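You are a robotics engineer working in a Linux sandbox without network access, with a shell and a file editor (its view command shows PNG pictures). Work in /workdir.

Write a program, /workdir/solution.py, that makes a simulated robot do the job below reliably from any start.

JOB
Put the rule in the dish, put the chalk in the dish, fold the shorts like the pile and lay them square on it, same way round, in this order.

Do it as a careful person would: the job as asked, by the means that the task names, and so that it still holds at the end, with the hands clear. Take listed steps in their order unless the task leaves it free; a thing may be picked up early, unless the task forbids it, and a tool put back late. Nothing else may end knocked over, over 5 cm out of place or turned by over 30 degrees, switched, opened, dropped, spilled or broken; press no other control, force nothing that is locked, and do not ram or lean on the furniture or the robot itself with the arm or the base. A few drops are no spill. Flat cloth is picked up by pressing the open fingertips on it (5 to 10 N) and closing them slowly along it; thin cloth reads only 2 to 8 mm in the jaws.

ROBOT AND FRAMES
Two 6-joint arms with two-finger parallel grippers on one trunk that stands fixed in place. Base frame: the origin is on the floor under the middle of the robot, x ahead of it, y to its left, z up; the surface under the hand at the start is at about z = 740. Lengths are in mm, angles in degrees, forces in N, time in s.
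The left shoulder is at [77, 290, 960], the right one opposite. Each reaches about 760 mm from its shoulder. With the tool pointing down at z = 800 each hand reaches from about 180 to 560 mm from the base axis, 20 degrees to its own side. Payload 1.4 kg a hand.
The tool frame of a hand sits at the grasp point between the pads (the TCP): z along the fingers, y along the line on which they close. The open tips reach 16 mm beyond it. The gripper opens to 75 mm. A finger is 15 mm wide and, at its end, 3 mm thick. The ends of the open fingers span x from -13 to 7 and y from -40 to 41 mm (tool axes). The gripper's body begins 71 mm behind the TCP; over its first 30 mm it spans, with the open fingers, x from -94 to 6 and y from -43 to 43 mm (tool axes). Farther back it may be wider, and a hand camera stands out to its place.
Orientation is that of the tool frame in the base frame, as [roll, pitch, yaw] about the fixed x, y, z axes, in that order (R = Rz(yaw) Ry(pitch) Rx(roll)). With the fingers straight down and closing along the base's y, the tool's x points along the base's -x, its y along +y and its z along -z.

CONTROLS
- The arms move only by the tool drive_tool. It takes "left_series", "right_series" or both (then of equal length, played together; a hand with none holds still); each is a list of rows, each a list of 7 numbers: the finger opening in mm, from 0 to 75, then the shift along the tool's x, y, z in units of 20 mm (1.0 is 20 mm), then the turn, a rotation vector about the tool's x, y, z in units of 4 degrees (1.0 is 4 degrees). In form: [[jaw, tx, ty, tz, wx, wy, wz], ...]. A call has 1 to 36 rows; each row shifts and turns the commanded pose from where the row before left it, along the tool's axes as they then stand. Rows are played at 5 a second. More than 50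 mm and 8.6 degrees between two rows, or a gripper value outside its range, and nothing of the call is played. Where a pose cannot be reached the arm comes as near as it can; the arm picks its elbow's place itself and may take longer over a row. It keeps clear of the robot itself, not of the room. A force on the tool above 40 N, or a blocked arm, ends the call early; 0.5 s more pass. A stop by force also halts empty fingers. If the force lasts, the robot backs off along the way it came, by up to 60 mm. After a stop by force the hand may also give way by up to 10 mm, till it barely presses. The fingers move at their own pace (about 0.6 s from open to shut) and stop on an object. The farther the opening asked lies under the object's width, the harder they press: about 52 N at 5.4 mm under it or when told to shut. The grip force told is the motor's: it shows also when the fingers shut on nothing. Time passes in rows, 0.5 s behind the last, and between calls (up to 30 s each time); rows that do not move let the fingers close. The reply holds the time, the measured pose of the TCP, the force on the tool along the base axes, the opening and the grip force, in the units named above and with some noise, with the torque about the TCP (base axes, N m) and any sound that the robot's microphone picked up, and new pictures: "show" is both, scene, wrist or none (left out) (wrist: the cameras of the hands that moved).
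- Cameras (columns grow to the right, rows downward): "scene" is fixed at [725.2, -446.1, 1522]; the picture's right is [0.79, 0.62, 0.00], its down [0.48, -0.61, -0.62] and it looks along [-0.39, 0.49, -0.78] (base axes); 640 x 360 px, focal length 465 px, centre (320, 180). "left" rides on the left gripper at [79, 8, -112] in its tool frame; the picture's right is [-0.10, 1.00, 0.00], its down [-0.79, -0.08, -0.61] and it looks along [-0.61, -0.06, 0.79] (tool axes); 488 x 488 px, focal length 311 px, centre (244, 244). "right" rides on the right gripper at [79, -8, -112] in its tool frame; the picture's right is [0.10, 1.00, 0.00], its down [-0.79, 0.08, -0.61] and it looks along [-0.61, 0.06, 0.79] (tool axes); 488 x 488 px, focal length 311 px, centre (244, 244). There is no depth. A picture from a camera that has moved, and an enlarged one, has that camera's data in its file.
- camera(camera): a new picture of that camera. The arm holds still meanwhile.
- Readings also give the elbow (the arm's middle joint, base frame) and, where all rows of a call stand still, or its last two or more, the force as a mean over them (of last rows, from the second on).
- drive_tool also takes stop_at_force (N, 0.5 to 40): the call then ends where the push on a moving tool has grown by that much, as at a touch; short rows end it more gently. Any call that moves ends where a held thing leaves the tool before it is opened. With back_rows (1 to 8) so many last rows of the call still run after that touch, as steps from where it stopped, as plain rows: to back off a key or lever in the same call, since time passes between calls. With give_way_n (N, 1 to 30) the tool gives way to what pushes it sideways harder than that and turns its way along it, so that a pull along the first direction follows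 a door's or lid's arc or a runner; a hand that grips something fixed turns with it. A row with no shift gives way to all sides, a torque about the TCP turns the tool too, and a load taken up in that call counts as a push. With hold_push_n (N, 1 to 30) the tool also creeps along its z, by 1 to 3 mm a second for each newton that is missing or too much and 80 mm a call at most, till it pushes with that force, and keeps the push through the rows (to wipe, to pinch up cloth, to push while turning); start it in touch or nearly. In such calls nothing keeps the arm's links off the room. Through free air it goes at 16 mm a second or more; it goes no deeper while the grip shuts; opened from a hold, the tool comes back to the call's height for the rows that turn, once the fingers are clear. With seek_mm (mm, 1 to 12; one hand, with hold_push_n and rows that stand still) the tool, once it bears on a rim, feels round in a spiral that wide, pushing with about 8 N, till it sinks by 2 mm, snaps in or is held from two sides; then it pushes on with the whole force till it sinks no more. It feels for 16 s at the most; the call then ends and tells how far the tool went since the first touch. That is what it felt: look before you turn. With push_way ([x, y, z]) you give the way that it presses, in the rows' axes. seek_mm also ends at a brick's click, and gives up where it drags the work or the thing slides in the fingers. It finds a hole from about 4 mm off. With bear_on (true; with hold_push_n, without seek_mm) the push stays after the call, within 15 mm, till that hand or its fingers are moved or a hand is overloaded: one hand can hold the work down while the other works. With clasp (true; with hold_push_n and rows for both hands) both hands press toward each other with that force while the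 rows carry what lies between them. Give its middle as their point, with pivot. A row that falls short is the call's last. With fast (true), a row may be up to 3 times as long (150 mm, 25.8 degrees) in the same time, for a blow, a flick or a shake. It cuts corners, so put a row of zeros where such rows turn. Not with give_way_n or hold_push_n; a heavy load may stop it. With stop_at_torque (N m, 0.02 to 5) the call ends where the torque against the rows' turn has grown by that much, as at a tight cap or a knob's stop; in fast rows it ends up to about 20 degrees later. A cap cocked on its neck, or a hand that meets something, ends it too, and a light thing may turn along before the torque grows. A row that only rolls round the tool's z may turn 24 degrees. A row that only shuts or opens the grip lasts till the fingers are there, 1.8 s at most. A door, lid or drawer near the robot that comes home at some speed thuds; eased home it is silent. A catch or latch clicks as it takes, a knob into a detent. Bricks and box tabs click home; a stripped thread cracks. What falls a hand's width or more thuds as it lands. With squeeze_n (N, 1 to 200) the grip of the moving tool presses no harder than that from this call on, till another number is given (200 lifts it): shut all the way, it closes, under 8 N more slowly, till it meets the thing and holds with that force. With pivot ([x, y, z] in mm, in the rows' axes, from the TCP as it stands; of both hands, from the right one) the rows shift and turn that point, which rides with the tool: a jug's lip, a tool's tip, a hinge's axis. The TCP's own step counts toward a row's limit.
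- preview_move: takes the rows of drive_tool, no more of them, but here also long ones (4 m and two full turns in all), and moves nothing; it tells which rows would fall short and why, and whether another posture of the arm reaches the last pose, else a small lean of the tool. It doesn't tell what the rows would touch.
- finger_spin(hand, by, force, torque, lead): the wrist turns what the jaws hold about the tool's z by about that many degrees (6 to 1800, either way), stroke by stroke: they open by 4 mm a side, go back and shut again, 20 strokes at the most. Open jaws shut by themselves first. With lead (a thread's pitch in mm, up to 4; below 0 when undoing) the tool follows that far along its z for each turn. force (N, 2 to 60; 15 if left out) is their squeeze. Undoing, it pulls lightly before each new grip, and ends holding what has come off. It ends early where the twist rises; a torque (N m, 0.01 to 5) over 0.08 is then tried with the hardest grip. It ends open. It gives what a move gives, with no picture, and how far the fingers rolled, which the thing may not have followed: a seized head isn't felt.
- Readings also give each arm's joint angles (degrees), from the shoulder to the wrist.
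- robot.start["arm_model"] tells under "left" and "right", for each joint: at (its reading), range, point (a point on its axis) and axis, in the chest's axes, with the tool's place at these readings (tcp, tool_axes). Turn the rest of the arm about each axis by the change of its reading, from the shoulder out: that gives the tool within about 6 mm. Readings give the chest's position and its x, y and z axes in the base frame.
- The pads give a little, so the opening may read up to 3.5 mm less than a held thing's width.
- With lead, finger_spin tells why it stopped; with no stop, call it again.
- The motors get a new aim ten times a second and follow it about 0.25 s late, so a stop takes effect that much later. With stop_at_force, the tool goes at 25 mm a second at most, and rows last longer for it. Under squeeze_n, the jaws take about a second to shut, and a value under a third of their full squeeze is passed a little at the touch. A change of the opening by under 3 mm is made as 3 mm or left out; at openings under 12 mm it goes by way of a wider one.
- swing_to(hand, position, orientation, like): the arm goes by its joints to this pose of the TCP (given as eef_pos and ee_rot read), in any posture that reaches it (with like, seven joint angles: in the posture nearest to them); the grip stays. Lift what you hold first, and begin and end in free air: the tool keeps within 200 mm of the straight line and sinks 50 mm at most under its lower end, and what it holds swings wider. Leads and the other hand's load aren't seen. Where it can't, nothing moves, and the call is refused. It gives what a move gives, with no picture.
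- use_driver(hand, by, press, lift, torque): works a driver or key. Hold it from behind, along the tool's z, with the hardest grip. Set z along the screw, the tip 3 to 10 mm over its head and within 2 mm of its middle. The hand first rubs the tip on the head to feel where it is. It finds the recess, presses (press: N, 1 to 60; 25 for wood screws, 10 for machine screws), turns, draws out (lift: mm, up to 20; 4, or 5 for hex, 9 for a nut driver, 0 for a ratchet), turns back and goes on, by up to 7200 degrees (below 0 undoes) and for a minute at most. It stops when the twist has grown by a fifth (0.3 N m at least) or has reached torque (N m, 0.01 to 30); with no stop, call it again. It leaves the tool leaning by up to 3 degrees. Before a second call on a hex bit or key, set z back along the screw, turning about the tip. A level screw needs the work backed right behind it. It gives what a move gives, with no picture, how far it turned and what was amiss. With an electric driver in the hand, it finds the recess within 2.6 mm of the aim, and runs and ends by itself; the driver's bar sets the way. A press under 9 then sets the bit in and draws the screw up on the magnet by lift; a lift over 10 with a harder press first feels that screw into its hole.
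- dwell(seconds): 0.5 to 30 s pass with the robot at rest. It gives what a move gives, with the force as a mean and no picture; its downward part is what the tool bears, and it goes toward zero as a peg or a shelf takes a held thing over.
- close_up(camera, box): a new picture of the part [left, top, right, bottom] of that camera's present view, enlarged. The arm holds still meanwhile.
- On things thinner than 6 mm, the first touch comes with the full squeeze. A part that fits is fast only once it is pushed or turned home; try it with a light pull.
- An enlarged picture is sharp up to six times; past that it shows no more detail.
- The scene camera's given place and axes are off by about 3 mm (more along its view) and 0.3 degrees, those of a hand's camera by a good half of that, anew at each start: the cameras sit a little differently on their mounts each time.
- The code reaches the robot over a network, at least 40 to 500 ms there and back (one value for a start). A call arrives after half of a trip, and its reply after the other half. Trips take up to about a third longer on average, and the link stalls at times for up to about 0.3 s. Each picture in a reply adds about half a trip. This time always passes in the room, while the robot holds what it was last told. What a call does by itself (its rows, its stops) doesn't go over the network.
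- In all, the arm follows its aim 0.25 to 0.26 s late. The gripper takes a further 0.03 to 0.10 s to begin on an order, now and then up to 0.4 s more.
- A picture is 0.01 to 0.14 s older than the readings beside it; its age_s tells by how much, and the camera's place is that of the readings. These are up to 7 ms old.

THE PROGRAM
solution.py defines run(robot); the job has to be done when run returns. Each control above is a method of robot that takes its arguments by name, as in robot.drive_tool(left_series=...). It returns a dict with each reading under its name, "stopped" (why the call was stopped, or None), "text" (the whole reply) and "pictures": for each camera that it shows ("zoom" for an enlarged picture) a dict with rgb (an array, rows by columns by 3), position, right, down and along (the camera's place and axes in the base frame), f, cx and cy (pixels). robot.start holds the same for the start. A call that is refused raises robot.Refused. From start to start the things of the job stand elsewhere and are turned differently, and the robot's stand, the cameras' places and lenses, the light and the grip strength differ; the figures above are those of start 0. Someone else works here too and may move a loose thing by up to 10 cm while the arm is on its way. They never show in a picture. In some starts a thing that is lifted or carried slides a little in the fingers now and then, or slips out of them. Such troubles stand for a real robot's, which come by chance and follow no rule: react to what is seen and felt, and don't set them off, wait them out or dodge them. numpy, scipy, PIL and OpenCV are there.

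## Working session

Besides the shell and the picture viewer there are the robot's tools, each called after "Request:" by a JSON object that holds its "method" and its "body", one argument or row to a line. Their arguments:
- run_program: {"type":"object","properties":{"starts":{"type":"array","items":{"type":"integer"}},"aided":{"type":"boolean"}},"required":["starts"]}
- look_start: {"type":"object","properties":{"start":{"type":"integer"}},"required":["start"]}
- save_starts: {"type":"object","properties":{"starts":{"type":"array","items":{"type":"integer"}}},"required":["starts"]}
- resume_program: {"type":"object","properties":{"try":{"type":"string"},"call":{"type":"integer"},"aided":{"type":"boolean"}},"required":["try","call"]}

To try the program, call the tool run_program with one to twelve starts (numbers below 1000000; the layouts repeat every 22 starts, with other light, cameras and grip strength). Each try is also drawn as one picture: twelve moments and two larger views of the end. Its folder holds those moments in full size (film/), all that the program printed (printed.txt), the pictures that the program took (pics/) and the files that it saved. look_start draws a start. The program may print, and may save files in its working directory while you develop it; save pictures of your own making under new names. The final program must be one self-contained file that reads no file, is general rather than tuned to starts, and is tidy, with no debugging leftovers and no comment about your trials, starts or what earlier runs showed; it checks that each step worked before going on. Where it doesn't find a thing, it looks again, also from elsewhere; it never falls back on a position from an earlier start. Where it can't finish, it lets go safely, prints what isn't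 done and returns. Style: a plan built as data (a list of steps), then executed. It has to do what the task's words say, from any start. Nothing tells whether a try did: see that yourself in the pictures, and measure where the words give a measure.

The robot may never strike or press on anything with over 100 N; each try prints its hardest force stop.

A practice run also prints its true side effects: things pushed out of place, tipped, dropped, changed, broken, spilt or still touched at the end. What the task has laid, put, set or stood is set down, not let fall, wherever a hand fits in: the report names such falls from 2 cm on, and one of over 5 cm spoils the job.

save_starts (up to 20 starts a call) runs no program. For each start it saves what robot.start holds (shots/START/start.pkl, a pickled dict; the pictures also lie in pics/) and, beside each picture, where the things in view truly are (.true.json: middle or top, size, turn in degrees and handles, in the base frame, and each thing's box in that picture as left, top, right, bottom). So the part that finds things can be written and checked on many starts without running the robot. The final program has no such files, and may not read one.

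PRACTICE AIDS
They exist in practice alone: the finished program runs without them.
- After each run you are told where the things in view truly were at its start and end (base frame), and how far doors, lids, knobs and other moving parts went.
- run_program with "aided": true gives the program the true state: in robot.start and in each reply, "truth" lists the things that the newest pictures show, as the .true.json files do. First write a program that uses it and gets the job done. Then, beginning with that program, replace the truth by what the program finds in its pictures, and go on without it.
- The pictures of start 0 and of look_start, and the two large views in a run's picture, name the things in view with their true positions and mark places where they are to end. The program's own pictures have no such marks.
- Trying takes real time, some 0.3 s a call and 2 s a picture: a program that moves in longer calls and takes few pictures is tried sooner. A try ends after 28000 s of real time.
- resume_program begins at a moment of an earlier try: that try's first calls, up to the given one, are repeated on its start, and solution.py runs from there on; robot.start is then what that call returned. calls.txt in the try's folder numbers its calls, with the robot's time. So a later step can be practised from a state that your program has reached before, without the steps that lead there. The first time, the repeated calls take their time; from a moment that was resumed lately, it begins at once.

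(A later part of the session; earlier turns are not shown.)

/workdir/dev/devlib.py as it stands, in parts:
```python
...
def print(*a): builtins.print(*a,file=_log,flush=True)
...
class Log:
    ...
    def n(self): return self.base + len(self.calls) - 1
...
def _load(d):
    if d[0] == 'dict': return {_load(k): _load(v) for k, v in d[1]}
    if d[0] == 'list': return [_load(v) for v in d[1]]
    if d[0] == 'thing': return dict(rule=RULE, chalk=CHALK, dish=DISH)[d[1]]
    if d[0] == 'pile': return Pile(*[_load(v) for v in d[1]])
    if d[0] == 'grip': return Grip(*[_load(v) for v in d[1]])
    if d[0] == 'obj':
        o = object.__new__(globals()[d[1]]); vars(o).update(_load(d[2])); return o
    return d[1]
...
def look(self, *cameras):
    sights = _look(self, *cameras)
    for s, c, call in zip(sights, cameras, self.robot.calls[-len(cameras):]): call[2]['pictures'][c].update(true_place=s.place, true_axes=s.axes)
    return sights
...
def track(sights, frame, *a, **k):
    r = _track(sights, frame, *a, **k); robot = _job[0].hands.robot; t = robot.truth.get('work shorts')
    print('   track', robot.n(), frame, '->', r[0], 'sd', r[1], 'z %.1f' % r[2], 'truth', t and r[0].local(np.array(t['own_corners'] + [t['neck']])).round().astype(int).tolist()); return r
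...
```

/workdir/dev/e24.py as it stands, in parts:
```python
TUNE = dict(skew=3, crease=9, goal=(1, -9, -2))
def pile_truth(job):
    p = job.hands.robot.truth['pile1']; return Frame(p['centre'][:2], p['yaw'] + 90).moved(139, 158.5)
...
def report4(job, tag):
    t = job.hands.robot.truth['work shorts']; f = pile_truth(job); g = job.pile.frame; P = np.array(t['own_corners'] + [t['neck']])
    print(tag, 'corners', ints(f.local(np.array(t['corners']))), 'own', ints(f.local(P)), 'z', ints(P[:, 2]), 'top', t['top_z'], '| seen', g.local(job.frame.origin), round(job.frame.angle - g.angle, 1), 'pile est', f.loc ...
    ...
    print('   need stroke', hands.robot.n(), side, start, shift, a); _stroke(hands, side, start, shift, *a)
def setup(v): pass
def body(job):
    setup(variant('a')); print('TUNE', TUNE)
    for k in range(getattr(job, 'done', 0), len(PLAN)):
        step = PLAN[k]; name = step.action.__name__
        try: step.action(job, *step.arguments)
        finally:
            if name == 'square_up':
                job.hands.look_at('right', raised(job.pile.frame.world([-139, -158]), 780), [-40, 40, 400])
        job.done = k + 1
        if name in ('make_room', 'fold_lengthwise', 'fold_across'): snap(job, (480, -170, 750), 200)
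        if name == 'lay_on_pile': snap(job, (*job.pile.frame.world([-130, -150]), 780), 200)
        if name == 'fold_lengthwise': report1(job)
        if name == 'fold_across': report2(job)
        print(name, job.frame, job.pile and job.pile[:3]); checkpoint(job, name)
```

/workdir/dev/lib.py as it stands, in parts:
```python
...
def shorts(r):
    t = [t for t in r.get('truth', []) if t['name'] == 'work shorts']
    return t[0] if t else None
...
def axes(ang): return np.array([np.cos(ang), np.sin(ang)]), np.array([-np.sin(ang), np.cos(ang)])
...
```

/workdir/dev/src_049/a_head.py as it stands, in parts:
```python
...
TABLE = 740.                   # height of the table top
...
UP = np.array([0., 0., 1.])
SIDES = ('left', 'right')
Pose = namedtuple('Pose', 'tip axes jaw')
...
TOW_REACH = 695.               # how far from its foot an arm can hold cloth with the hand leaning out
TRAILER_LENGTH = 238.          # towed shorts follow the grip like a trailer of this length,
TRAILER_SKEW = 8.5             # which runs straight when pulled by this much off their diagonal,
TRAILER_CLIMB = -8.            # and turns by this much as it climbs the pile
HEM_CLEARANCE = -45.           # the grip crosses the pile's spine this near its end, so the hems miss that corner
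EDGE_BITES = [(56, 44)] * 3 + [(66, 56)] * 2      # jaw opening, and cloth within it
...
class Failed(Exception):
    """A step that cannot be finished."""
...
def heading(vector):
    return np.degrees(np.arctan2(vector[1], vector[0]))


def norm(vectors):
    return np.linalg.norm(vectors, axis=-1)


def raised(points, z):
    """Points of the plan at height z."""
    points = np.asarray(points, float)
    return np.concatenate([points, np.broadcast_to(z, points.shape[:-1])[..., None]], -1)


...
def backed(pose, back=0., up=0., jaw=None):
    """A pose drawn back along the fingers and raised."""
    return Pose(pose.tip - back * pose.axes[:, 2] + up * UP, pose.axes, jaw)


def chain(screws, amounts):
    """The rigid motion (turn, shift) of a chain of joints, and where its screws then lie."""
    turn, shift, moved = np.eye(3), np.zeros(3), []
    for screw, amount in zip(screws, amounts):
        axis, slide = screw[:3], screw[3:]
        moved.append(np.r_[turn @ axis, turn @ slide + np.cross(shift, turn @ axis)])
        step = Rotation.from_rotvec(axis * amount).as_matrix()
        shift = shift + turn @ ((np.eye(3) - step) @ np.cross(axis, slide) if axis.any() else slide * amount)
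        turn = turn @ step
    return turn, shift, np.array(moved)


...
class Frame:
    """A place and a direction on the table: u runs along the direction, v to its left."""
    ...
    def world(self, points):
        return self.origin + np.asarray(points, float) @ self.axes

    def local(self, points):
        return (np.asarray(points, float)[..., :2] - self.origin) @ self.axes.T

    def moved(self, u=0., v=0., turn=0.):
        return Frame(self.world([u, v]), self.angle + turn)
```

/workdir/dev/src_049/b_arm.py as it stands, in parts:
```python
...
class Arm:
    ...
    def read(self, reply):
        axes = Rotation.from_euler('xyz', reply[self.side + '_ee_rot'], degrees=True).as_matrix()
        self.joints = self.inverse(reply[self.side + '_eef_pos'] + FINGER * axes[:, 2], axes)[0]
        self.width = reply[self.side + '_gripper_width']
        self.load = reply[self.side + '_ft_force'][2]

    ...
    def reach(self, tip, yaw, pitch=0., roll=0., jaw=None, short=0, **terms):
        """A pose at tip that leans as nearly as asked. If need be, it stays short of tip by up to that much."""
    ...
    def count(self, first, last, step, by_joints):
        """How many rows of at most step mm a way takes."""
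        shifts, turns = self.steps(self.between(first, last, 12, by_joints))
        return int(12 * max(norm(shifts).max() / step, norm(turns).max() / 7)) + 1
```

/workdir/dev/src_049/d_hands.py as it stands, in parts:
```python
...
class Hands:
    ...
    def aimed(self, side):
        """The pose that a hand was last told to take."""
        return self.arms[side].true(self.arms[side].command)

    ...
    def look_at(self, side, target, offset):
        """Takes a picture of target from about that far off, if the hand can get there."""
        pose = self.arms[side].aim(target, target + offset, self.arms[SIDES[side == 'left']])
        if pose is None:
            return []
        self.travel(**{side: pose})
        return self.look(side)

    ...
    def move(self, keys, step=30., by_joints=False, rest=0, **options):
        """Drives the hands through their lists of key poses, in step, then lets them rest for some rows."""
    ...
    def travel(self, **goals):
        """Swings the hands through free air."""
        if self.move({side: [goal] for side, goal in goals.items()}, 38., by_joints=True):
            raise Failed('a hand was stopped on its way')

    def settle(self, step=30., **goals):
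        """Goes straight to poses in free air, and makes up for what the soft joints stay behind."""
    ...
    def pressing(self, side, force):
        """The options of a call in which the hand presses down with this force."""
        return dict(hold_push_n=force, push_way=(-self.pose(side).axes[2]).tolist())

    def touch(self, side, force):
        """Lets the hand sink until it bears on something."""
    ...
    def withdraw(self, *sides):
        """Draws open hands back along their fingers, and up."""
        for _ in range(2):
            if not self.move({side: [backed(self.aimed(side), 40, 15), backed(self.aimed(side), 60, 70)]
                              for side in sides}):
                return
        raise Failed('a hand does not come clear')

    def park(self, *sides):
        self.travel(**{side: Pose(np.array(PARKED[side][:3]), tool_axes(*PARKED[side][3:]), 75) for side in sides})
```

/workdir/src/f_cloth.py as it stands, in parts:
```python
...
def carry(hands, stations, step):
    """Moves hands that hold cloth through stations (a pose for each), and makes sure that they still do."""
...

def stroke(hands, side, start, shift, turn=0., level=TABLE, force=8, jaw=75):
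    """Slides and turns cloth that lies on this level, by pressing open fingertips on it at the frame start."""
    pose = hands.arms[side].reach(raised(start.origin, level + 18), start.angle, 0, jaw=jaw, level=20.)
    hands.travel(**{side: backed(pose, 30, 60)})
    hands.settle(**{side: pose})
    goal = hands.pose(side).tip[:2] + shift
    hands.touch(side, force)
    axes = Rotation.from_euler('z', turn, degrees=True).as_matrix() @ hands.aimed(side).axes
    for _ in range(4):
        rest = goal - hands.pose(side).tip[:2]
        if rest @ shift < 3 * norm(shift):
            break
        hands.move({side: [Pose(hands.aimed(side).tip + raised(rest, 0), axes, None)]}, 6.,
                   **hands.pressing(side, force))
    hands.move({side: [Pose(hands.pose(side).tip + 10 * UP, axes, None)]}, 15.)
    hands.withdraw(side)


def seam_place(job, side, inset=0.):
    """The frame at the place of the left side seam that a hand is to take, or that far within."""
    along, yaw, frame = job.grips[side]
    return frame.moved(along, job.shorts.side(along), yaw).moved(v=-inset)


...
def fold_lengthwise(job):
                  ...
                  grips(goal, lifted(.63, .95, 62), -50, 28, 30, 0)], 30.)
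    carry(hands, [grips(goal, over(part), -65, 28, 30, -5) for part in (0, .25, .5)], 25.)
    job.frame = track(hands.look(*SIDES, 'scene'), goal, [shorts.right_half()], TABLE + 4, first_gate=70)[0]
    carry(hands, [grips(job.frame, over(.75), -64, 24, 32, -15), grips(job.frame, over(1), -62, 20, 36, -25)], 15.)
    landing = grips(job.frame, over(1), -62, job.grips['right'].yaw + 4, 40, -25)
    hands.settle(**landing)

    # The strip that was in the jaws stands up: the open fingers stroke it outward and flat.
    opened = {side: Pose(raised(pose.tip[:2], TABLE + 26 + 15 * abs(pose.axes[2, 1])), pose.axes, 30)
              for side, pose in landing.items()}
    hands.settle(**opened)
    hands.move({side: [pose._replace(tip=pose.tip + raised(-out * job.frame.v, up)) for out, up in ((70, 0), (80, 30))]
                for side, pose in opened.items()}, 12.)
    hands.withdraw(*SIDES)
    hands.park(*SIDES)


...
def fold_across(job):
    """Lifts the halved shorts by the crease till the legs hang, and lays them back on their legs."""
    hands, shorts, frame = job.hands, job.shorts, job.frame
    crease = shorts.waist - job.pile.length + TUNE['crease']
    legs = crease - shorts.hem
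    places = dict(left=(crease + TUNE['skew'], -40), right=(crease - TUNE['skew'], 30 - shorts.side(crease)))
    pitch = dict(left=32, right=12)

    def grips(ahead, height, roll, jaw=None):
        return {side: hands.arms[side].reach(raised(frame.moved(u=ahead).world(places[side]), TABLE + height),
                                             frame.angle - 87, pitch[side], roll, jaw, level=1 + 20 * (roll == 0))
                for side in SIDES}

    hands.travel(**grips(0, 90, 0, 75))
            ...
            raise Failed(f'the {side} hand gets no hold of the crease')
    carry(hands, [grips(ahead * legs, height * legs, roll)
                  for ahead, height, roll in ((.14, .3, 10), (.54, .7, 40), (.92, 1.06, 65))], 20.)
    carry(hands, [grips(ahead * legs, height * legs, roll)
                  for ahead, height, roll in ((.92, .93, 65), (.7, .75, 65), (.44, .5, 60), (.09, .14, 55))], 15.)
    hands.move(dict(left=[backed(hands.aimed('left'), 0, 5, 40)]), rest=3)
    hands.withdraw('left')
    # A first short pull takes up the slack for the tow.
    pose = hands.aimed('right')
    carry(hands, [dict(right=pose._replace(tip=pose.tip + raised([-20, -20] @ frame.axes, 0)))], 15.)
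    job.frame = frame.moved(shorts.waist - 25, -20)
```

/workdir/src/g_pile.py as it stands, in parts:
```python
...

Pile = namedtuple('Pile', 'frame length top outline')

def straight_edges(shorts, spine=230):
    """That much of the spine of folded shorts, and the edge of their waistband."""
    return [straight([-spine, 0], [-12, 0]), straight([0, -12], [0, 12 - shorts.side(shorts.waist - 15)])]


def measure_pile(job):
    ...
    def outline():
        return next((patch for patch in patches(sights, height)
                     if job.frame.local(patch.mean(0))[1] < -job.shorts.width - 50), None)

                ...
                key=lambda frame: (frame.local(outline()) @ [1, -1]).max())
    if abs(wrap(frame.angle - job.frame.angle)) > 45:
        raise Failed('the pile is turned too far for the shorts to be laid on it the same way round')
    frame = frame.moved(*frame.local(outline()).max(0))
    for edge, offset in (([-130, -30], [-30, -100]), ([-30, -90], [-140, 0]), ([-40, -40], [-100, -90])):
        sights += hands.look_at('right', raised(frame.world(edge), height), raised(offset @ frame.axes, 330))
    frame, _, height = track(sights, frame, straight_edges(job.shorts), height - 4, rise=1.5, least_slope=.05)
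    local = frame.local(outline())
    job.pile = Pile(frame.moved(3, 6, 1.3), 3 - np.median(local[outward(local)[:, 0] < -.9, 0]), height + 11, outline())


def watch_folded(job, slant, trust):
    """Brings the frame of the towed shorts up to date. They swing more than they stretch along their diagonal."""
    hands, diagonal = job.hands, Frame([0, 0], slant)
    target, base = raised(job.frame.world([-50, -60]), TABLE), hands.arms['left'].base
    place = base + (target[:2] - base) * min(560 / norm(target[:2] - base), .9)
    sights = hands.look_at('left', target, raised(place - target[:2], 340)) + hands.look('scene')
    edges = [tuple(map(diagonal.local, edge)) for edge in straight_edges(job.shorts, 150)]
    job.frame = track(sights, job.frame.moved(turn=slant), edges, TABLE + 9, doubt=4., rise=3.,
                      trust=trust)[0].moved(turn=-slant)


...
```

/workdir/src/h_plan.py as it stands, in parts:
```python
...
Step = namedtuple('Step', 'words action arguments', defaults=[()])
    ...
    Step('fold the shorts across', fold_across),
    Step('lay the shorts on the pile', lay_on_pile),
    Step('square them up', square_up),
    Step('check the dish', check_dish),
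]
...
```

```bash
cd /workdir && cp -r src dev/src_050 && python3 - <<'E'
import re
def sub(f,a,b):
    s=open(f).read(); assert s.count(a)==1,(f,a,s.count(a)); open(f,'w').write(s.replace(a,b))
f='src/f_cloth.py'
s=open(f).read(); i=s.index('def stroke('); j=s.index('def seam_place')
s=s[:i]+'''def stroke(hands, side, start, shift):
    """Slides cloth over the table, by pressing open fingertips on it at the frame start."""
    pose = hands.arms[side].reach(raised(start.origin, TABLE + 18), start.angle, jaw=75, level=20.)
    hands.travel(**{side: backed(pose, 30, 60)})
    hands.settle(**{side: pose})
    goal = hands.pose(side).tip[:2] + shift
    hands.touch(side, 8)
    for _ in range(4):
        rest = goal - hands.pose(side).tip[:2]
        if rest @ shift < 3 * norm(shift):
            break
        hands.move({side: [shifted(hands.aimed(side), rest)]}, 6., **hands.pressing(side, 8))
    hands.move({side: [Pose(hands.pose(side).tip + 10 * UP, hands.aimed(side).axes, None)]}, 15.)
    hands.withdraw(side)


'''+s[j:]
open(f,'w').write(s)
sub(f,'''    opened = {side: Pose(raised(pose.tip[:2], TABLE + 26 + 15 * abs(pose.axes[2, 1])), pose.axes, 30)
              for side, pose in landing.items()}
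    hands.settle(**opened)
    hands.move({side: [pose._replace(tip=pose.tip + raised(-out * job.frame.v, up)) for out, up in ((70, 0), (80, 30))]
                for side, pose in opened.items()}, 12.)
''','''    lower_finger = dict(left=TABLE + 17, right=TABLE + 22)
    opened = {side: Pose(raised(pose.tip[:2], lower_finger[side] + 15 * abs(pose.axes[2, 1])), pose.axes, 30)
              for side, pose in landing.items()}
    hands.settle(**opened)
    hands.move({side: [shifted(pose, -70 * job.frame.v), shifted(pose, -80 * job.frame.v, 30)]
                for side, pose in opened.items()}, 12.)
''')
sub(f,"job.pile.length + TUNE['crease']","job.pile.length + 9")
sub(f,"places = dict(left=(crease + TUNE['skew'], -40), right=(crease - TUNE['skew'], 30 - shorts.side(crease)))","places = dict(left=(crease + 3, -40), right=(crease - 3, 30 - shorts.side(crease)))")
sub(f,'''    pose = hands.aimed('right')
    carry(hands, [dict(right=pose._replace(tip=pose.tip + raised([-20, -20] @ frame.axes, 0)))], 15.)
''','''    carry(hands, [dict(right=shifted(hands.aimed('right'), [-20, -20] @ frame.axes))], 15.)
''')
sub('src/a_head.py','''def chain(screws''','''def shifted(pose, shift, up=0.):
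    """A pose moved along the table and raised."""
    return pose._replace(tip=pose.tip + raised(shift, up))


def chain(screws''')
sub('src/a_head.py','''HEM_CLEARANCE =''','''TOW_AIM = -2., -12., -1.5      # shift and turn from the pile's frame that make up for the give of the cloth
HEM_CLEARANCE =''')
f='src/g_pile.py'
s=open(f).read(); i=s.index('def watch_folded(')
s=s[:i]+'''def watch_folded(job, slant, trust, above=340):
    """Brings the frame of the towed shorts up to date, and tells how unsure it is.

    They swing more than they stretch, so trust is given along and across their diagonal of this slant.
    """
    hands, diagonal = job.hands, Frame([0, 0], slant)
    target, base = job.frame.world([-50, -60]), hands.arms['left'].base
    place = base + (target - base) * min(560 / norm(target - base), .9)
    sights = hands.look_at('left', raised(target, TABLE), raised(place - target, above)) + hands.look('scene')
    edges = [tuple(map(diagonal.local, edge)) for edge in straight_edges(job.shorts, 150)]
    frame, unsure, _ = track(sights, job.frame.moved(turn=slant), edges, TABLE + 9, doubt=4., rise=3., trust=trust)
    job.frame = frame.moved(turn=-slant)
    return unsure


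def locate_folded(job):
    """Finds the folded shorts, and makes sure that they are as long as those on the pile."""
    tip = job.hands.pose('right').tip
    for above in (340, 440, 260):
        unsure = watch_folded(job, heading(-job.frame.local(tip)), (40., 40., 5.), above)
        if unsure[:2].max() < 15 and abs(28 - job.frame.local(tip)[0] - job.pile.length) < 40:
            return
    raise Failed('the shorts do not lie folded like the pile')


def plan_tow(start, angle, grip, goal, base):
    """The way of a grip that tows folded shorts like a trailer into the goal frame: its points and their turn.

    grip is the place of the grip in the frame of the shorts. The pull sways to either side to steer them,
    but hardly toward the end, where it would warp them instead.
    """
    corners = np.array([[0, 0], [-280, 0], [-280, -290], [0, -200]])
    progress = np.linspace(goal.local(start)[1], grip[1], 31)
    climb = np.diff(np.interp(progress, [-165, -65], [TRAILER_CLIMB, 0]))
    late = np.interp(progress[1:], [-230, -170], [1, 0])

    def tow(choice):
        length, sways = choice[0] / 30, np.interp(np.linspace(0, 4, 30), range(5), choice[1:])
        turns = climb + np.degrees(length * np.sin(np.radians(sways)) / TRAILER_LENGTH)
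        pulls = np.radians(angle + np.cumsum(turns) - turns / 2 + heading(grip) + TRAILER_SKEW + sways)
        points = start + length * np.cumsum(np.c_[np.cos(pulls), np.sin(pulls)], axis=0)
        return points, angle + np.cumsum(turns), sways

    def faults(choice):
        points, angles, sways = tow(choice)
        misses = Frame(points[-1], angles[-1]).world(corners - grip) - goal.world(corners)
        u, v = goal.local(points).T
        foul = np.maximum(HEM_CLEARANCE - u, 0) * np.interp(v, [-70, -30, 10, 50], [0, 1, 1, 0])
        return np.r_[misses.ravel(), foul / 4, np.maximum(norm(points - base) - TOW_REACH, 0) / 2,
                     choice[1:] / 14, np.diff(choice[1:]) / 20, late * sways * np.sqrt(choice[0]) / 70]

    first = np.r_[norm(goal.world(grip) - start) + 1, np.zeros(5)]
    return tow(least_squares(faults, first, bounds=([0] + [-55] * 5, [2000] + [55] * 5), x_scale=10.).x)[:2]


def tow_station(job, point, angle):
    """The pose of the towing hand at a point of its way: high enough to lift the crease over the pile's edge."""
    height = np.interp(-job.pile.frame.local(point)[1], [-190, -40, 120, 230],
                       [TABLE + 28, TABLE + 95, TABLE + 95, job.pile.top + 28])
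    return dict(right=job.hands.arms['right'].reach(raised(point, height), angle - 88, 12, 55,
                                                    short=40, floor=height + 10, room=5))


def lay_on_pile(job):
    """Tows the folded shorts by the outer end of their crease up onto the pile, stretch by stretch."""
    hands, goal = job.hands, job.pile.frame.moved(*TOW_AIM)
    tip = hands.pose('right').tip
    grips = [job.frame.local(tip)]
    for _ in range(20):
        slant = heading(-np.mean(grips, 0))
        grip = Frame([0, 0], slant).world([-norm(np.mean(grips, 0)) - 4, 0])
        points, angles = plan_tow(tip[:2], heading(job.frame.origin - tip[:2]) - slant, grip, goal,
                                  hands.arms['right'].base)
        pace = norm(points[1] - points[0])
        is_last = pace * len(points) < 70
        end = (len(points) if is_last else int(min(70 / pace, len(points) / 2))) - 1
        stations = [tow_station(job, points[index], angles[index]) for index in range(end, -1, -int(20 / pace) - 1)]
        carry(hands, stations[::-1], 22.)
        if is_last:
            hands.settle(**stations[0])
            hands.move(dict(right=[backed(hands.aimed('right'), 0, 5, 40)]), rest=3)
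            hands.withdraw('right')
            hands.park(*SIDES)
            return
        tip = hands.pose('right').tip
        angle = heading(Frame(points[end], angles[end]).world(-grip) - tip[:2]) - slant
        drawn_up = max(tip[2] - TABLE - 50, 0) / 2      # lifted cloth spans less ground
        job.frame = Frame(tip[:2], angle).moved(*grip * (drawn_up / norm(grip) - 1))
        if norm(job.frame.origin - job.pile.frame.origin) > 110:
            watch_folded(job, slant, (8., 10., 3.))
            if tip[2] < TABLE + 45:
                grips.append(job.frame.local(tip))
    raise Failed('the shorts do not get onto the pile')


def check_pile(job):
    """Makes sure that the shorts lie square on the pile. Seen aslant across them, their edges hide those below."""
    pile, height, sights = job.pile.frame, job.pile.top + 14, []
    for edge, offset in (([-130, -40], [0, -200]), ([-40, -100], [-200, 0]), ([-60, -60], [-170, -170])):
        sights += job.hands.look_at('right', raised(pile.world(edge), height), raised(offset @ pile.axes, 260))
    job.hands.park('right')
    frame, unsure, _ = track(sights, pile, straight_edges(job.shorts), height, rise=3., least_slope=.6)
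    job.frame = frame.moved(6, 4, 2.2)      # the edges sag, and so seem to lie farther in
    if unsure[:2].max() > 15 or np.abs(pile.local(job.frame.world([[0, 0], [-200, 0]]))[:, 1]).max() > 30 \\
            or np.abs(pile.local(job.frame.world([[0, 0], [0, -200]]))[:, 0]).max() > 30:
        raise Failed('the shorts do not lie square on the pile')


'''
open(f,'w').write(s)
sub('src/h_plan.py',"""    Step('lay the shorts on the pile', lay_on_pile),
    Step('square them up', square_up),
""","""    Step('check that fold', locate_folded),
    Step('lay the shorts on the pile', lay_on_pile),
    Step('check the pile', check_pile),
""")
E
cat src/*.py | awk 'length>120{print FILENAME": "length": "$0}'; grep -n "pile.outline\|\.outline" src/*.py dev/e24.py dev/devlib.py
```

```text
(no output)
```

```bash
cd /workdir && python3 - <<'E'
def sub(f,a,b):
    s=open(f).read(); assert s.count(a)==1,(f,a,s.count(a)); open(f,'w').write(s.replace(a,b))
f='src/g_pile.py'
s=open(f).read(); i=s.index('    job.frame = frame.moved(6, 4, 2.2)'); j=s.index("        raise Failed('the shorts do not lie square")
open(f,'w').write(s[:i]+'''    job.frame = frame.moved(6, 4, 2.2)      # seen so, the edges seem to lie this far within
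    corners = [[0, 0], [-job.pile.length, 0], [0, -job.shorts.width]]
    if unsure[:2].max() > 15 or np.abs(pile.local(job.frame.world(corners)) - corners).max() > 30:
'''+s[j:])
sub(f,"'frame length top outline'","'frame length top'")
sub(f,"height + 11, outline())","height + 11)")
sub('dev/devlib.py',"Pile(*[_load(v) for v in d[1]])","Pile(*[_load(v) for v in d[1]][:3])")
s=open('dev/e24.py').read()
s=s.replace("TUNE = dict(skew=3, crease=9, goal=(1, -9, -2))\n","").replace("; print('TUNE', TUNE)","")
s=s.replace("""            if name == 'square_up':
""","""            if name == 'check_pile':
                report4(job, 'LAID')
""")
s=s.replace("def setup(v): pass","""_plan_tow = plan_tow
def plan_tow(start, angle, grip, goal, base):
    p, a = _plan_tow(start, angle, grip, goal, base); job = _job[0]; pace = norm(p[1] - p[0]); c = 30 if pace * 30 < 70 else int(min(70 / pace, 15))
    print('   tow', job.hands.robot.n(), 'grip', grip, 'to go', round(pace * 30), 'angle', round(a[c - 1], 1), 'end', round(a[-1] - job.pile.frame.angle, 1)); return p, a
def setup(v): pass""")
open('dev/e27.py','w').write(s)
E
dev/mk.sh dev/e27.py; cat > dev/lint.py <<'E'
import ast,sys,builtins,symtable
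src=open(sys.argv[1]).read(); t=ast.parse(src); top=symtable.symtable(src,'x','exec'); G={s.get_name() for s in top.get_symbols() if s.is_assigned() or s.is_imported() or s.is_namespace()}
used=set()
def walk(tb):
    for s in tb.get_symbols():
        if s.is_global() and s.is_referenced():
            used.add(s.get_name())
            if s.get_name() not in G and not hasattr(builtins,s.get_name()): print('undefined',s.get_name(),'in',tb.get_name())
        if tb.get_type()=='function' and s.is_local() and not s.is_referenced() and s.get_name() not in ('_','self') and not any(s.get_name() in [x.get_name() for x in c.get_symbols()] for c in tb.get_children()): print('unused local',s.get_name(),'in',tb.get_name())
    for c in tb.get_children(): walk(c)
walk(top); print('unused globals',G-used)
A={n.attr for n in ast.walk(t) if isinstance(n,ast.Attribute) and isinstance(n.ctx,ast.Load)}
print('unused methods',[f.name for c in t.body if isinstance(c,ast.ClassDef) for f in c.body if isinstance(f,ast.FunctionDef) and f.name not in A and f.name!='__init__'])
print('unused attrs',{n.attr for n in ast.walk(t) if isinstance(n,ast.Attribute) and isinstance(n.ctx,ast.Store)}-A)
print('long',[i+1 for i,l in enumerate(src.split('\n')) if len(l)>120], len(src.split('\n')))
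E
cat src/*.py > /tmp/final.py; python3 dev/lint.py /tmp/final.py
```

```text
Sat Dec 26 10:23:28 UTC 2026
unused local shift in camera_chain
unused local .0 in genexpr
unused local .0 in genexpr
unused local .0 in genexpr
unused local .0 in genexpr
unused local .0 in genexpr
unused local .0 in genexpr
unused local .0 in genexpr
unused local .0 in genexpr
unused local .0 in genexpr
unused local .0 in genexpr
unused local .0 in genexpr
unused local balls in look
unused local first in play
unused local step in move
unused local thing in spot
unused local z in spot
unused local sights in find
unused local attempt in pick_up
unused local .0 in genexpr
unused local .0 in genexpr
unused local .0 in genexpr
unused local lower_finger in fold_lengthwise
unused local frame in grips
unused local tips in grips
unused local out in lifted
unused local up in lifted
unused local way in lifted
unused local arc in over
unused local .0 in genexpr
unused local legs in fold_across
unused local ahead in grips
unused local height in grips
unused local roll in grips
unused local jaw in grips
unused local .0 in genexpr
unused local .0 in genexpr
unused local diagonal in watch_folded
unused local .0 in genexpr
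unused globals {'run'}
unused methods []
unused attrs {'load'}
long [] 1275
```

Request:
{"method": "run_program", "body": {
  "starts": [12,17,21,9,2,19,20,40,34,39,43,8],
  "aided": true
}}

```text
start 12: the program ran to its end; ended at 439 s after 306 calls; force stops 0; side effects: none; picture: runs/054_start12/film.png
truly, at the start (base frame, mm): rule middle [494.0, 162.0, 751.0], turned -37.0 degrees; crew dish top [257.0, 96.0, 744.0], turned -90.0 degrees; chalk middle [501.0, 13.0, 751.0], turned 19.0 degrees; work shorts middle [418.0, -310.0, 743.0], its own corners (two of the hem, then the upper outer ends) [[209.0, 27.0, 746.0], [153.0, -605.0, 746.0], [641.0, -529.0, 747.0], [675.0, -137.0, 751.0]], the middle of its top edge [659.0, -331.0, 742.0], 100% lying open; dish middle [257.0, 96.0, 754.0], turned -90.0 degrees
truly, at the end (base frame, mm): rule middle [270.0, 72.0, 755.0], turned 1.0 degrees; crew dish top [257.0, 96.0, 744.0], turned -90.0 degrees; chalk middle [274.0, 124.0, 755.0], turned -1.0 degrees; work shorts middle [407.0, -781.0, 782.0], its own corners (two of the hem, then the upper outer ends) [[446.0, -908.0, 773.0], [453.0, -968.0, 773.0], [547.0, -863.0, 774.0], [539.0, -876.0, 796.0]], the middle of its top edge [583.0, -685.0, 789.0], 31% lying open; folded shorts middle [425.0, -818.0, 764.0], turned -108.0 degrees; folded shorts middle [417.0, -802.0, 748.0], turned -110.0 degrees; dish middle [257.0, 96.0, 754.0], turned -90.0 degrees

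start 17: the program ran to its end; ended at 423 s after 252 calls; force stops 0; side effects: none; picture: runs/054_start17/film.png
truly, at the start (base frame, mm): rule middle [414.0, 109.0, 751.0], turned -93.0 degrees; crew dish top [276.0, 115.0, 744.0], turned -97.0 degrees; chalk middle [483.0, 79.0, 751.0], turned -121.0 degrees; work shorts middle [418.0, -310.0, 743.0], its own corners (two of the hem, then the upper outer ends) [[209.0, 27.0, 746.0], [153.0, -605.0, 746.0], [641.0, -528.0, 747.0], [675.0, -137.0, 751.0]], the middle of its top edge [659.0, -331.0, 742.0], 100% lying open; dish middle [276.0, 115.0, 754.0], turned -97.0 degrees
truly, at the end (base frame, mm): rule middle [277.0, 94.0, 755.0], turned -7.0 degrees; crew dish top [276.0, 115.0, 744.0], turned -97.0 degrees; chalk middle [283.0, 138.0, 755.0], turned 175.0 degrees; work shorts middle [333.0, -778.0, 781.0], its own corners (two of the hem, then the upper outer ends) [[389.0, -950.0, 774.0], [407.0, -949.0, 780.0], [486.0, -823.0, 774.0], [478.0, -838.0, 795.0]], the middle of its top edge [480.0, -643.0, 790.0], 31% lying open; folded shorts middle [354.0, -804.0, 764.0], turned -93.0 degrees; folded shorts middle [333.0, -800.0, 748.0], turned -96.0 degrees; dish middle [276.0, 115.0, 754.0], turned -97.0 degrees

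start 21: the program ran to its end; ended at 443 s after 243 calls; force stops 0; side effects: none; picture: runs/054_start21/film.png
truly, at the start (base frame, mm): rule middle [522.0, 95.0, 751.0], turned 63.0 degrees; crew dish top [313.0, 167.0, 744.0], turned -86.0 degrees; chalk middle [537.0, 212.0, 751.0], turned -61.0 degrees; work shorts middle [468.0, -260.0, 743.0], its own corners (two of the hem, then the upper outer ends) [[259.0, 77.0, 746.0], [203.0, -555.0, 746.0], [691.0, -479.0, 747.0], [725.0, -87.0, 751.0]], the middle of its top edge [709.0, -281.0, 742.0], 100% lying open; dish middle [313.0, 167.0, 754.0], turned -86.0 degrees
truly, at the end (base frame, mm): rule middle [313.0, 143.0, 755.0], turned 3.0 degrees; crew dish top [313.0, 167.0, 744.0], turned -86.0 degrees; chalk middle [313.0, 194.0, 755.0], turned 1.0 degrees; work shorts middle [439.0, -766.0, 782.0], its own corners (two of the hem, then the upper outer ends) [[515.0, -917.0, 773.0], [533.0, -930.0, 777.0], [599.0, -802.0, 774.0], [590.0, -813.0, 792.0]], the middle of its top edge [576.0, -619.0, 791.0], 30% lying open; folded shorts middle [460.0, -787.0, 764.0], turned -85.0 degrees; dish middle [313.0, 167.0, 754.0], turned -86.0 degrees; folded shorts middle [442.0, -787.0, 748.0], turned -88.0 degrees

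start 9: the program ran to its end; ended at 396 s after 247 calls; force stops 0; side effects: none; picture: runs/054_start9/film.png
truly, at the start (base frame, mm): rule middle [462.0, 168.0, 751.0], turned -143.0 degrees; crew dish top [298.0, 225.0, 744.0], turned -97.0 degrees; chalk middle [536.0, 282.0, 751.0], turned 98.0 degrees; work shorts middle [468.0, -210.0, 743.0], its own corners (two of the hem, then the upper outer ends) [[259.0, 127.0, 746.0], [203.0, -505.0, 746.0], [691.0, -429.0, 747.0], [725.0, -37.0, 751.0]], the middle of its top edge [709.0, -231.0, 742.0], 100% lying open; dish middle [298.0, 225.0, 754.0], turned -97.0 degrees
truly, at the end (base frame, mm): rule middle [296.0, 202.0, 755.0], turned 174.0 degrees; crew dish top [298.0, 225.0, 744.0], turned -97.0 degrees; chalk middle [302.0, 247.0, 755.0], turned 172.0 degrees; work shorts middle [476.0, -726.0, 782.0], its own corners (two of the hem, then the upper outer ends) [[558.0, -867.0, 773.0], [579.0, -884.0, 775.0], [638.0, -763.0, 775.0], [634.0, -762.0, 796.0]], the middle of its top edge [610.0, -571.0, 786.0], 31% lying open; dish middle [298.0, 225.0, 754.0], turned -97.0 degrees; folded shorts middle [497.0, -740.0, 764.0], turned -84.0 degrees; folded shorts middle [479.0, -740.0, 748.0], turned -86.0 degrees

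start 2: the program ran to its end; ended at 406 s after 245 calls; force stops 0; side effects: none; picture: runs/054_start2/film.png
truly, at the start (base frame, mm): rule middle [495.0, 193.0, 751.0], turned -60.0 degrees; crew dish top [293.0, 205.0, 744.0], turned -95.0 degrees; chalk middle [626.0, 181.0, 751.0], turned 99.0 degrees; work shorts middle [468.0, -260.0, 743.0], its own corners (two of the hem, then the upper outer ends) [[259.0, 77.0, 746.0], [203.0, -555.0, 746.0], [691.0, -479.0, 747.0], [725.0, -87.0, 751.0]], the middle of its top edge [709.0, -281.0, 742.0], 100% lying open; dish middle [293.0, 205.0, 754.0], turned -95.0 degrees
truly, at the end (base frame, mm): rule middle [293.0, 182.0, 755.0], turned -5.0 degrees; crew dish top [293.0, 205.0, 744.0], turned -95.0 degrees; chalk middle [295.0, 229.0, 755.0], turned -4.0 degrees; work shorts middle [457.0, -732.0, 782.0], its own corners (two of the hem, then the upper outer ends) [[552.0, -869.0, 773.0], [566.0, -888.0, 782.0], [615.0, -762.0, 774.0], [605.0, -775.0, 794.0]], the middle of its top edge [587.0, -583.0, 795.0], 31% lying open; dish middle [293.0, 205.0, 754.0], turned -95.0 degrees; folded shorts middle [456.0, -753.0, 748.0], turned -86.0 degrees

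start 19: the program ran to its end; ended at 466 s after 292 calls; force stops 0; side effects: none; picture: runs/054_start19/film.png
truly, at the start (base frame, mm): rule middle [486.0, 112.0, 751.0], turned -120.0 degrees; chalk middle [622.0, 16.0, 751.0], turned 125.0 degrees; work shorts middle [418.0, -310.0, 743.0], its own corners (two of the hem, then the upper outer ends) [[209.0, 27.0, 746.0], [153.0, -605.0, 746.0], [641.0, -528.0, 747.0], [675.0, -137.0, 751.0]], the middle of its top edge [659.0, -331.0, 742.0], 100% lying open; dish middle [245.0, 120.0, 754.0], turned -95.0 degrees
truly, at the end (base frame, mm): rule middle [257.0, 101.0, 755.0], turned 176.0 degrees; crew dish top [245.0, 120.0, 744.0], turned -95.0 degrees; chalk middle [271.0, 145.0, 755.0], turned 174.0 degrees; work shorts middle [366.0, -785.0, 782.0], its own corners (two of the hem, then the upper outer ends) [[446.0, -931.0, 773.0], [459.0, -949.0, 777.0], [525.0, -818.0, 774.0], [521.0, -835.0, 792.0]], the middle of its top edge [504.0, -641.0, 791.0], 31% lying open; folded shorts middle [392.0, -803.0, 764.0], turned -88.0 degrees; folded shorts middle [373.0, -806.0, 748.0], turned -91.0 degrees; dish middle [245.0, 120.0, 754.0], turned -95.0 degrees

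start 20: the program ran to its end; ended at 498 s after 274 calls; force stops 0; side effects: none; picture: runs/054_start20/film.png
truly, at the start (base frame, mm): rule middle [494.0, 129.0, 751.0], turned -135.0 degrees; crew dish top [318.0, 181.0, 744.0], turned -79.0 degrees; chalk middle [597.0, 140.0, 751.0], turned -81.0 degrees; work shorts middle [468.0, -260.0, 743.0], its own corners (two of the hem, then the upper outer ends) [[259.0, 77.0, 746.0], [203.0, -555.0, 746.0], [691.0, -479.0, 747.0], [725.0, -87.0, 751.0]], the middle of its top edge [709.0, -281.0, 742.0], 100% lying open; dish middle [318.0, 181.0, 754.0], turned -79.0 degrees
truly, at the end (base frame, mm): rule middle [323.0, 158.0, 755.0], turned -168.0 degrees; crew dish top [318.0, 181.0, 744.0], turned -79.0 degrees; chalk middle [316.0, 205.0, 755.0], turned -168.0 degrees; work shorts middle [389.0, -780.0, 782.0], its own corners (two of the hem, then the upper outer ends) [[469.0, -910.0, 773.0], [477.0, -953.0, 771.0], [542.0, -841.0, 776.0], [533.0, -829.0, 796.0]], the middle of its top edge [532.0, -645.0, 783.0], 30% lying open; dish middle [318.0, 181.0, 754.0], turned -79.0 degrees; folded shorts middle [409.0, -798.0, 764.0], turned -88.0 degrees; folded shorts middle [390.0, -800.0, 748.0], turned -91.0 degrees

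start 40: the program ran to its end; ended at 571 s after 298 calls; force stops 0; side effects: none; picture: runs/054_start40/film.png
truly, at the start (base frame, mm): rule middle [530.0, 338.0, 751.0], turned 17.0 degrees; crew dish top [345.0, 335.0, 744.0], turned -91.0 degrees; chalk middle [656.0, 228.0, 751.0], turned -162.0 degrees; work shorts middle [518.0, -110.0, 743.0], its own corners (two of the hem, then the upper outer ends) [[309.0, 227.0, 746.0], [253.0, -405.0, 746.0], [741.0, -329.0, 747.0], [775.0, 63.0, 751.0]], the middle of its top edge [759.0, -131.0, 742.0], 100% lying open; dish middle [345.0, 335.0, 754.0], turned -91.0 degrees
truly, at the end (base frame, mm): rule middle [343.0, 310.0, 755.0], turned 0.0 degrees; crew dish top [345.0, 335.0, 744.0], turned -91.0 degrees; chalk middle [344.0, 361.0, 755.0], turned 180.0 degrees; work shorts middle [476.0, -573.0, 782.0], its own corners (two of the hem, then the upper outer ends) [[535.0, -705.0, 773.0], [554.0, -737.0, 771.0], [625.0, -653.0, 774.0], [610.0, -652.0, 793.0]], the middle of its top edge [641.0, -464.0, 790.0], 31% lying open; dish middle [345.0, 335.0, 754.0], turned -91.0 degrees; folded shorts middle [489.0, -598.0, 764.0], turned -97.0 degrees; folded shorts middle [472.0, -589.0, 748.0], turned -100.0 degrees

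start 34: the program ran to its end; ended at 525 s after 302 calls; force stops 0; side effects: rule was let fall 4 cm into its place; picture: runs/054_start34/film.png
truly, at the start (base frame, mm): rule middle [494.0, 162.0, 751.0], turned -37.0 degrees; crew dish top [257.0, 96.0, 744.0], turned -90.0 degrees; chalk middle [501.0, 14.0, 751.0], turned 19.0 degrees; work shorts middle [418.0, -310.0, 743.0], its own corners (two of the hem, then the upper outer ends) [[209.0, 27.0, 746.0], [153.0, -605.0, 746.0], [641.0, -528.0, 747.0], [675.0, -137.0, 751.0]], the middle of its top edge [659.0, -331.0, 742.0], 100% lying open; dish middle [257.0, 96.0, 754.0], turned -90.0 degrees
truly, at the end (base frame, mm): rule middle [275.0, 87.0, 752.0], turned -1.0 degrees; crew dish top [261.0, 119.0, 744.0], turned -90.0 degrees; chalk middle [275.0, 146.0, 755.0], turned 1.0 degrees; work shorts middle [414.0, -779.0, 782.0], its own corners (two of the hem, then the upper outer ends) [[441.0, -951.0, 773.0], [447.0, -969.0, 788.0], [550.0, -860.0, 775.0], [536.0, -870.0, 792.0]], the middle of its top edge [582.0, -680.0, 784.0], 30% lying open; folded shorts middle [426.0, -817.0, 764.0], turned -108.0 degrees; folded shorts middle [417.0, -802.0, 748.0], turned -110.0 degrees; dish middle [261.0, 119.0, 754.0], turned -90.0 degrees

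start 39: the program ran to its end; ended at 392 s after 266 calls; force stops 0; side effects: none; picture: runs/054_start39/film.png
truly, at the start (base frame, mm): rule middle [414.0, 109.0, 751.0], turned -93.0 degrees; crew dish top [276.0, 115.0, 744.0], turned -97.0 degrees; chalk middle [483.0, 79.0, 751.0], turned -121.0 degrees; work shorts middle [418.0, -310.0, 743.0], its own corners (two of the hem, then the upper outer ends) [[209.0, 27.0, 746.0], [153.0, -605.0, 746.0], [641.0, -529.0, 747.0], [675.0, -137.0, 751.0]], the middle of its top edge [659.0, -331.0, 742.0], 100% lying open; dish middle [276.0, 115.0, 754.0], turned -97.0 degrees
truly, at the end (base frame, mm): rule middle [274.0, 92.0, 755.0], turned -7.0 degrees; crew dish top [276.0, 115.0, 744.0], turned -97.0 degrees; chalk middle [283.0, 137.0, 755.0], turned 173.0 degrees; work shorts middle [336.0, -788.0, 782.0], its own corners (two of the hem, then the upper outer ends) [[383.0, -950.0, 774.0], [403.0, -955.0, 778.0], [489.0, -847.0, 774.0], [476.0, -876.0, 786.0]], the middle of its top edge [499.0, -682.0, 790.0], 31% lying open; folded shorts middle [353.0, -804.0, 764.0], turned -93.0 degrees; folded shorts middle [333.0, -800.0, 748.0], turned -96.0 degrees; dish middle [276.0, 115.0, 754.0], turned -97.0 degrees

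start 43: the program ran to its end; ended at 391 s after 237 calls; force stops 0; side effects: none; picture: runs/054_start43/film.png
truly, at the start (base frame, mm): rule middle [522.0, 95.0, 751.0], turned 63.0 degrees; crew dish top [313.0, 167.0, 744.0], turned -86.0 degrees; chalk middle [537.0, 212.0, 751.0], turned -61.0 degrees; work shorts middle [468.0, -260.0, 743.0], its own corners (two of the hem, then the upper outer ends) [[259.0, 77.0, 746.0], [203.0, -555.0, 746.0], [691.0, -479.0, 747.0], [725.0, -87.0, 751.0]], the middle of its top edge [709.0, -281.0, 742.0], 100% lying open; dish middle [313.0, 167.0, 754.0], turned -86.0 degrees
truly, at the end (base frame, mm): rule middle [310.0, 147.0, 755.0], turned 4.0 degrees; crew dish top [313.0, 167.0, 744.0], turned -86.0 degrees; chalk middle [310.0, 191.0, 755.0], turned 3.0 degrees; work shorts middle [435.0, -767.0, 782.0], its own corners (two of the hem, then the upper outer ends) [[516.0, -917.0, 773.0], [535.0, -933.0, 778.0], [594.0, -802.0, 776.0], [588.0, -799.0, 794.0]], the middle of its top edge [565.0, -610.0, 784.0], 31% lying open; folded shorts middle [460.0, -787.0, 764.0], turned -85.0 degrees; dish middle [313.0, 167.0, 754.0], turned -86.0 degrees; folded shorts middle [442.0, -787.0, 748.0], turned -88.0 degrees

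start 8: the program ran to its end; ended at 433 s after 268 calls; force stops 0; side effects: none; picture: runs/054_start8/film.png
truly, at the start (base frame, mm): rule middle [501.0, 187.0, 751.0], turned -96.0 degrees; crew dish top [354.0, 227.0, 744.0], turned -69.0 degrees; chalk middle [657.0, 239.0, 751.0], turned 46.0 degrees; work shorts middle [518.0, -210.0, 743.0], its own corners (two of the hem, then the upper outer ends) [[309.0, 127.0, 746.0], [253.0, -505.0, 746.0], [741.0, -429.0, 747.0], [775.0, -37.0, 751.0]], the middle of its top edge [759.0, -231.0, 742.0], 100% lying open; dish middle [354.0, 227.0, 754.0], turned -69.0 degrees
truly, at the end (base frame, mm): rule middle [355.0, 205.0, 755.0], turned 20.0 degrees; crew dish top [354.0, 227.0, 744.0], turned -69.0 degrees; chalk middle [344.0, 255.0, 755.0], turned 20.0 degrees; work shorts middle [432.0, -724.0, 781.0], its own corners (two of the hem, then the upper outer ends) [[515.0, -854.0, 773.0], [532.0, -902.0, 768.0], [592.0, -776.0, 778.0], [575.0, -755.0, 794.0]], the middle of its top edge [566.0, -579.0, 778.0], 32% lying open; dish middle [354.0, 227.0, 754.0], turned -69.0 degrees; folded shorts middle [456.0, -749.0, 764.0], turned -89.0 degrees; folded shorts middle [437.0, -752.0, 748.0], turned -91.0 degrees
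```

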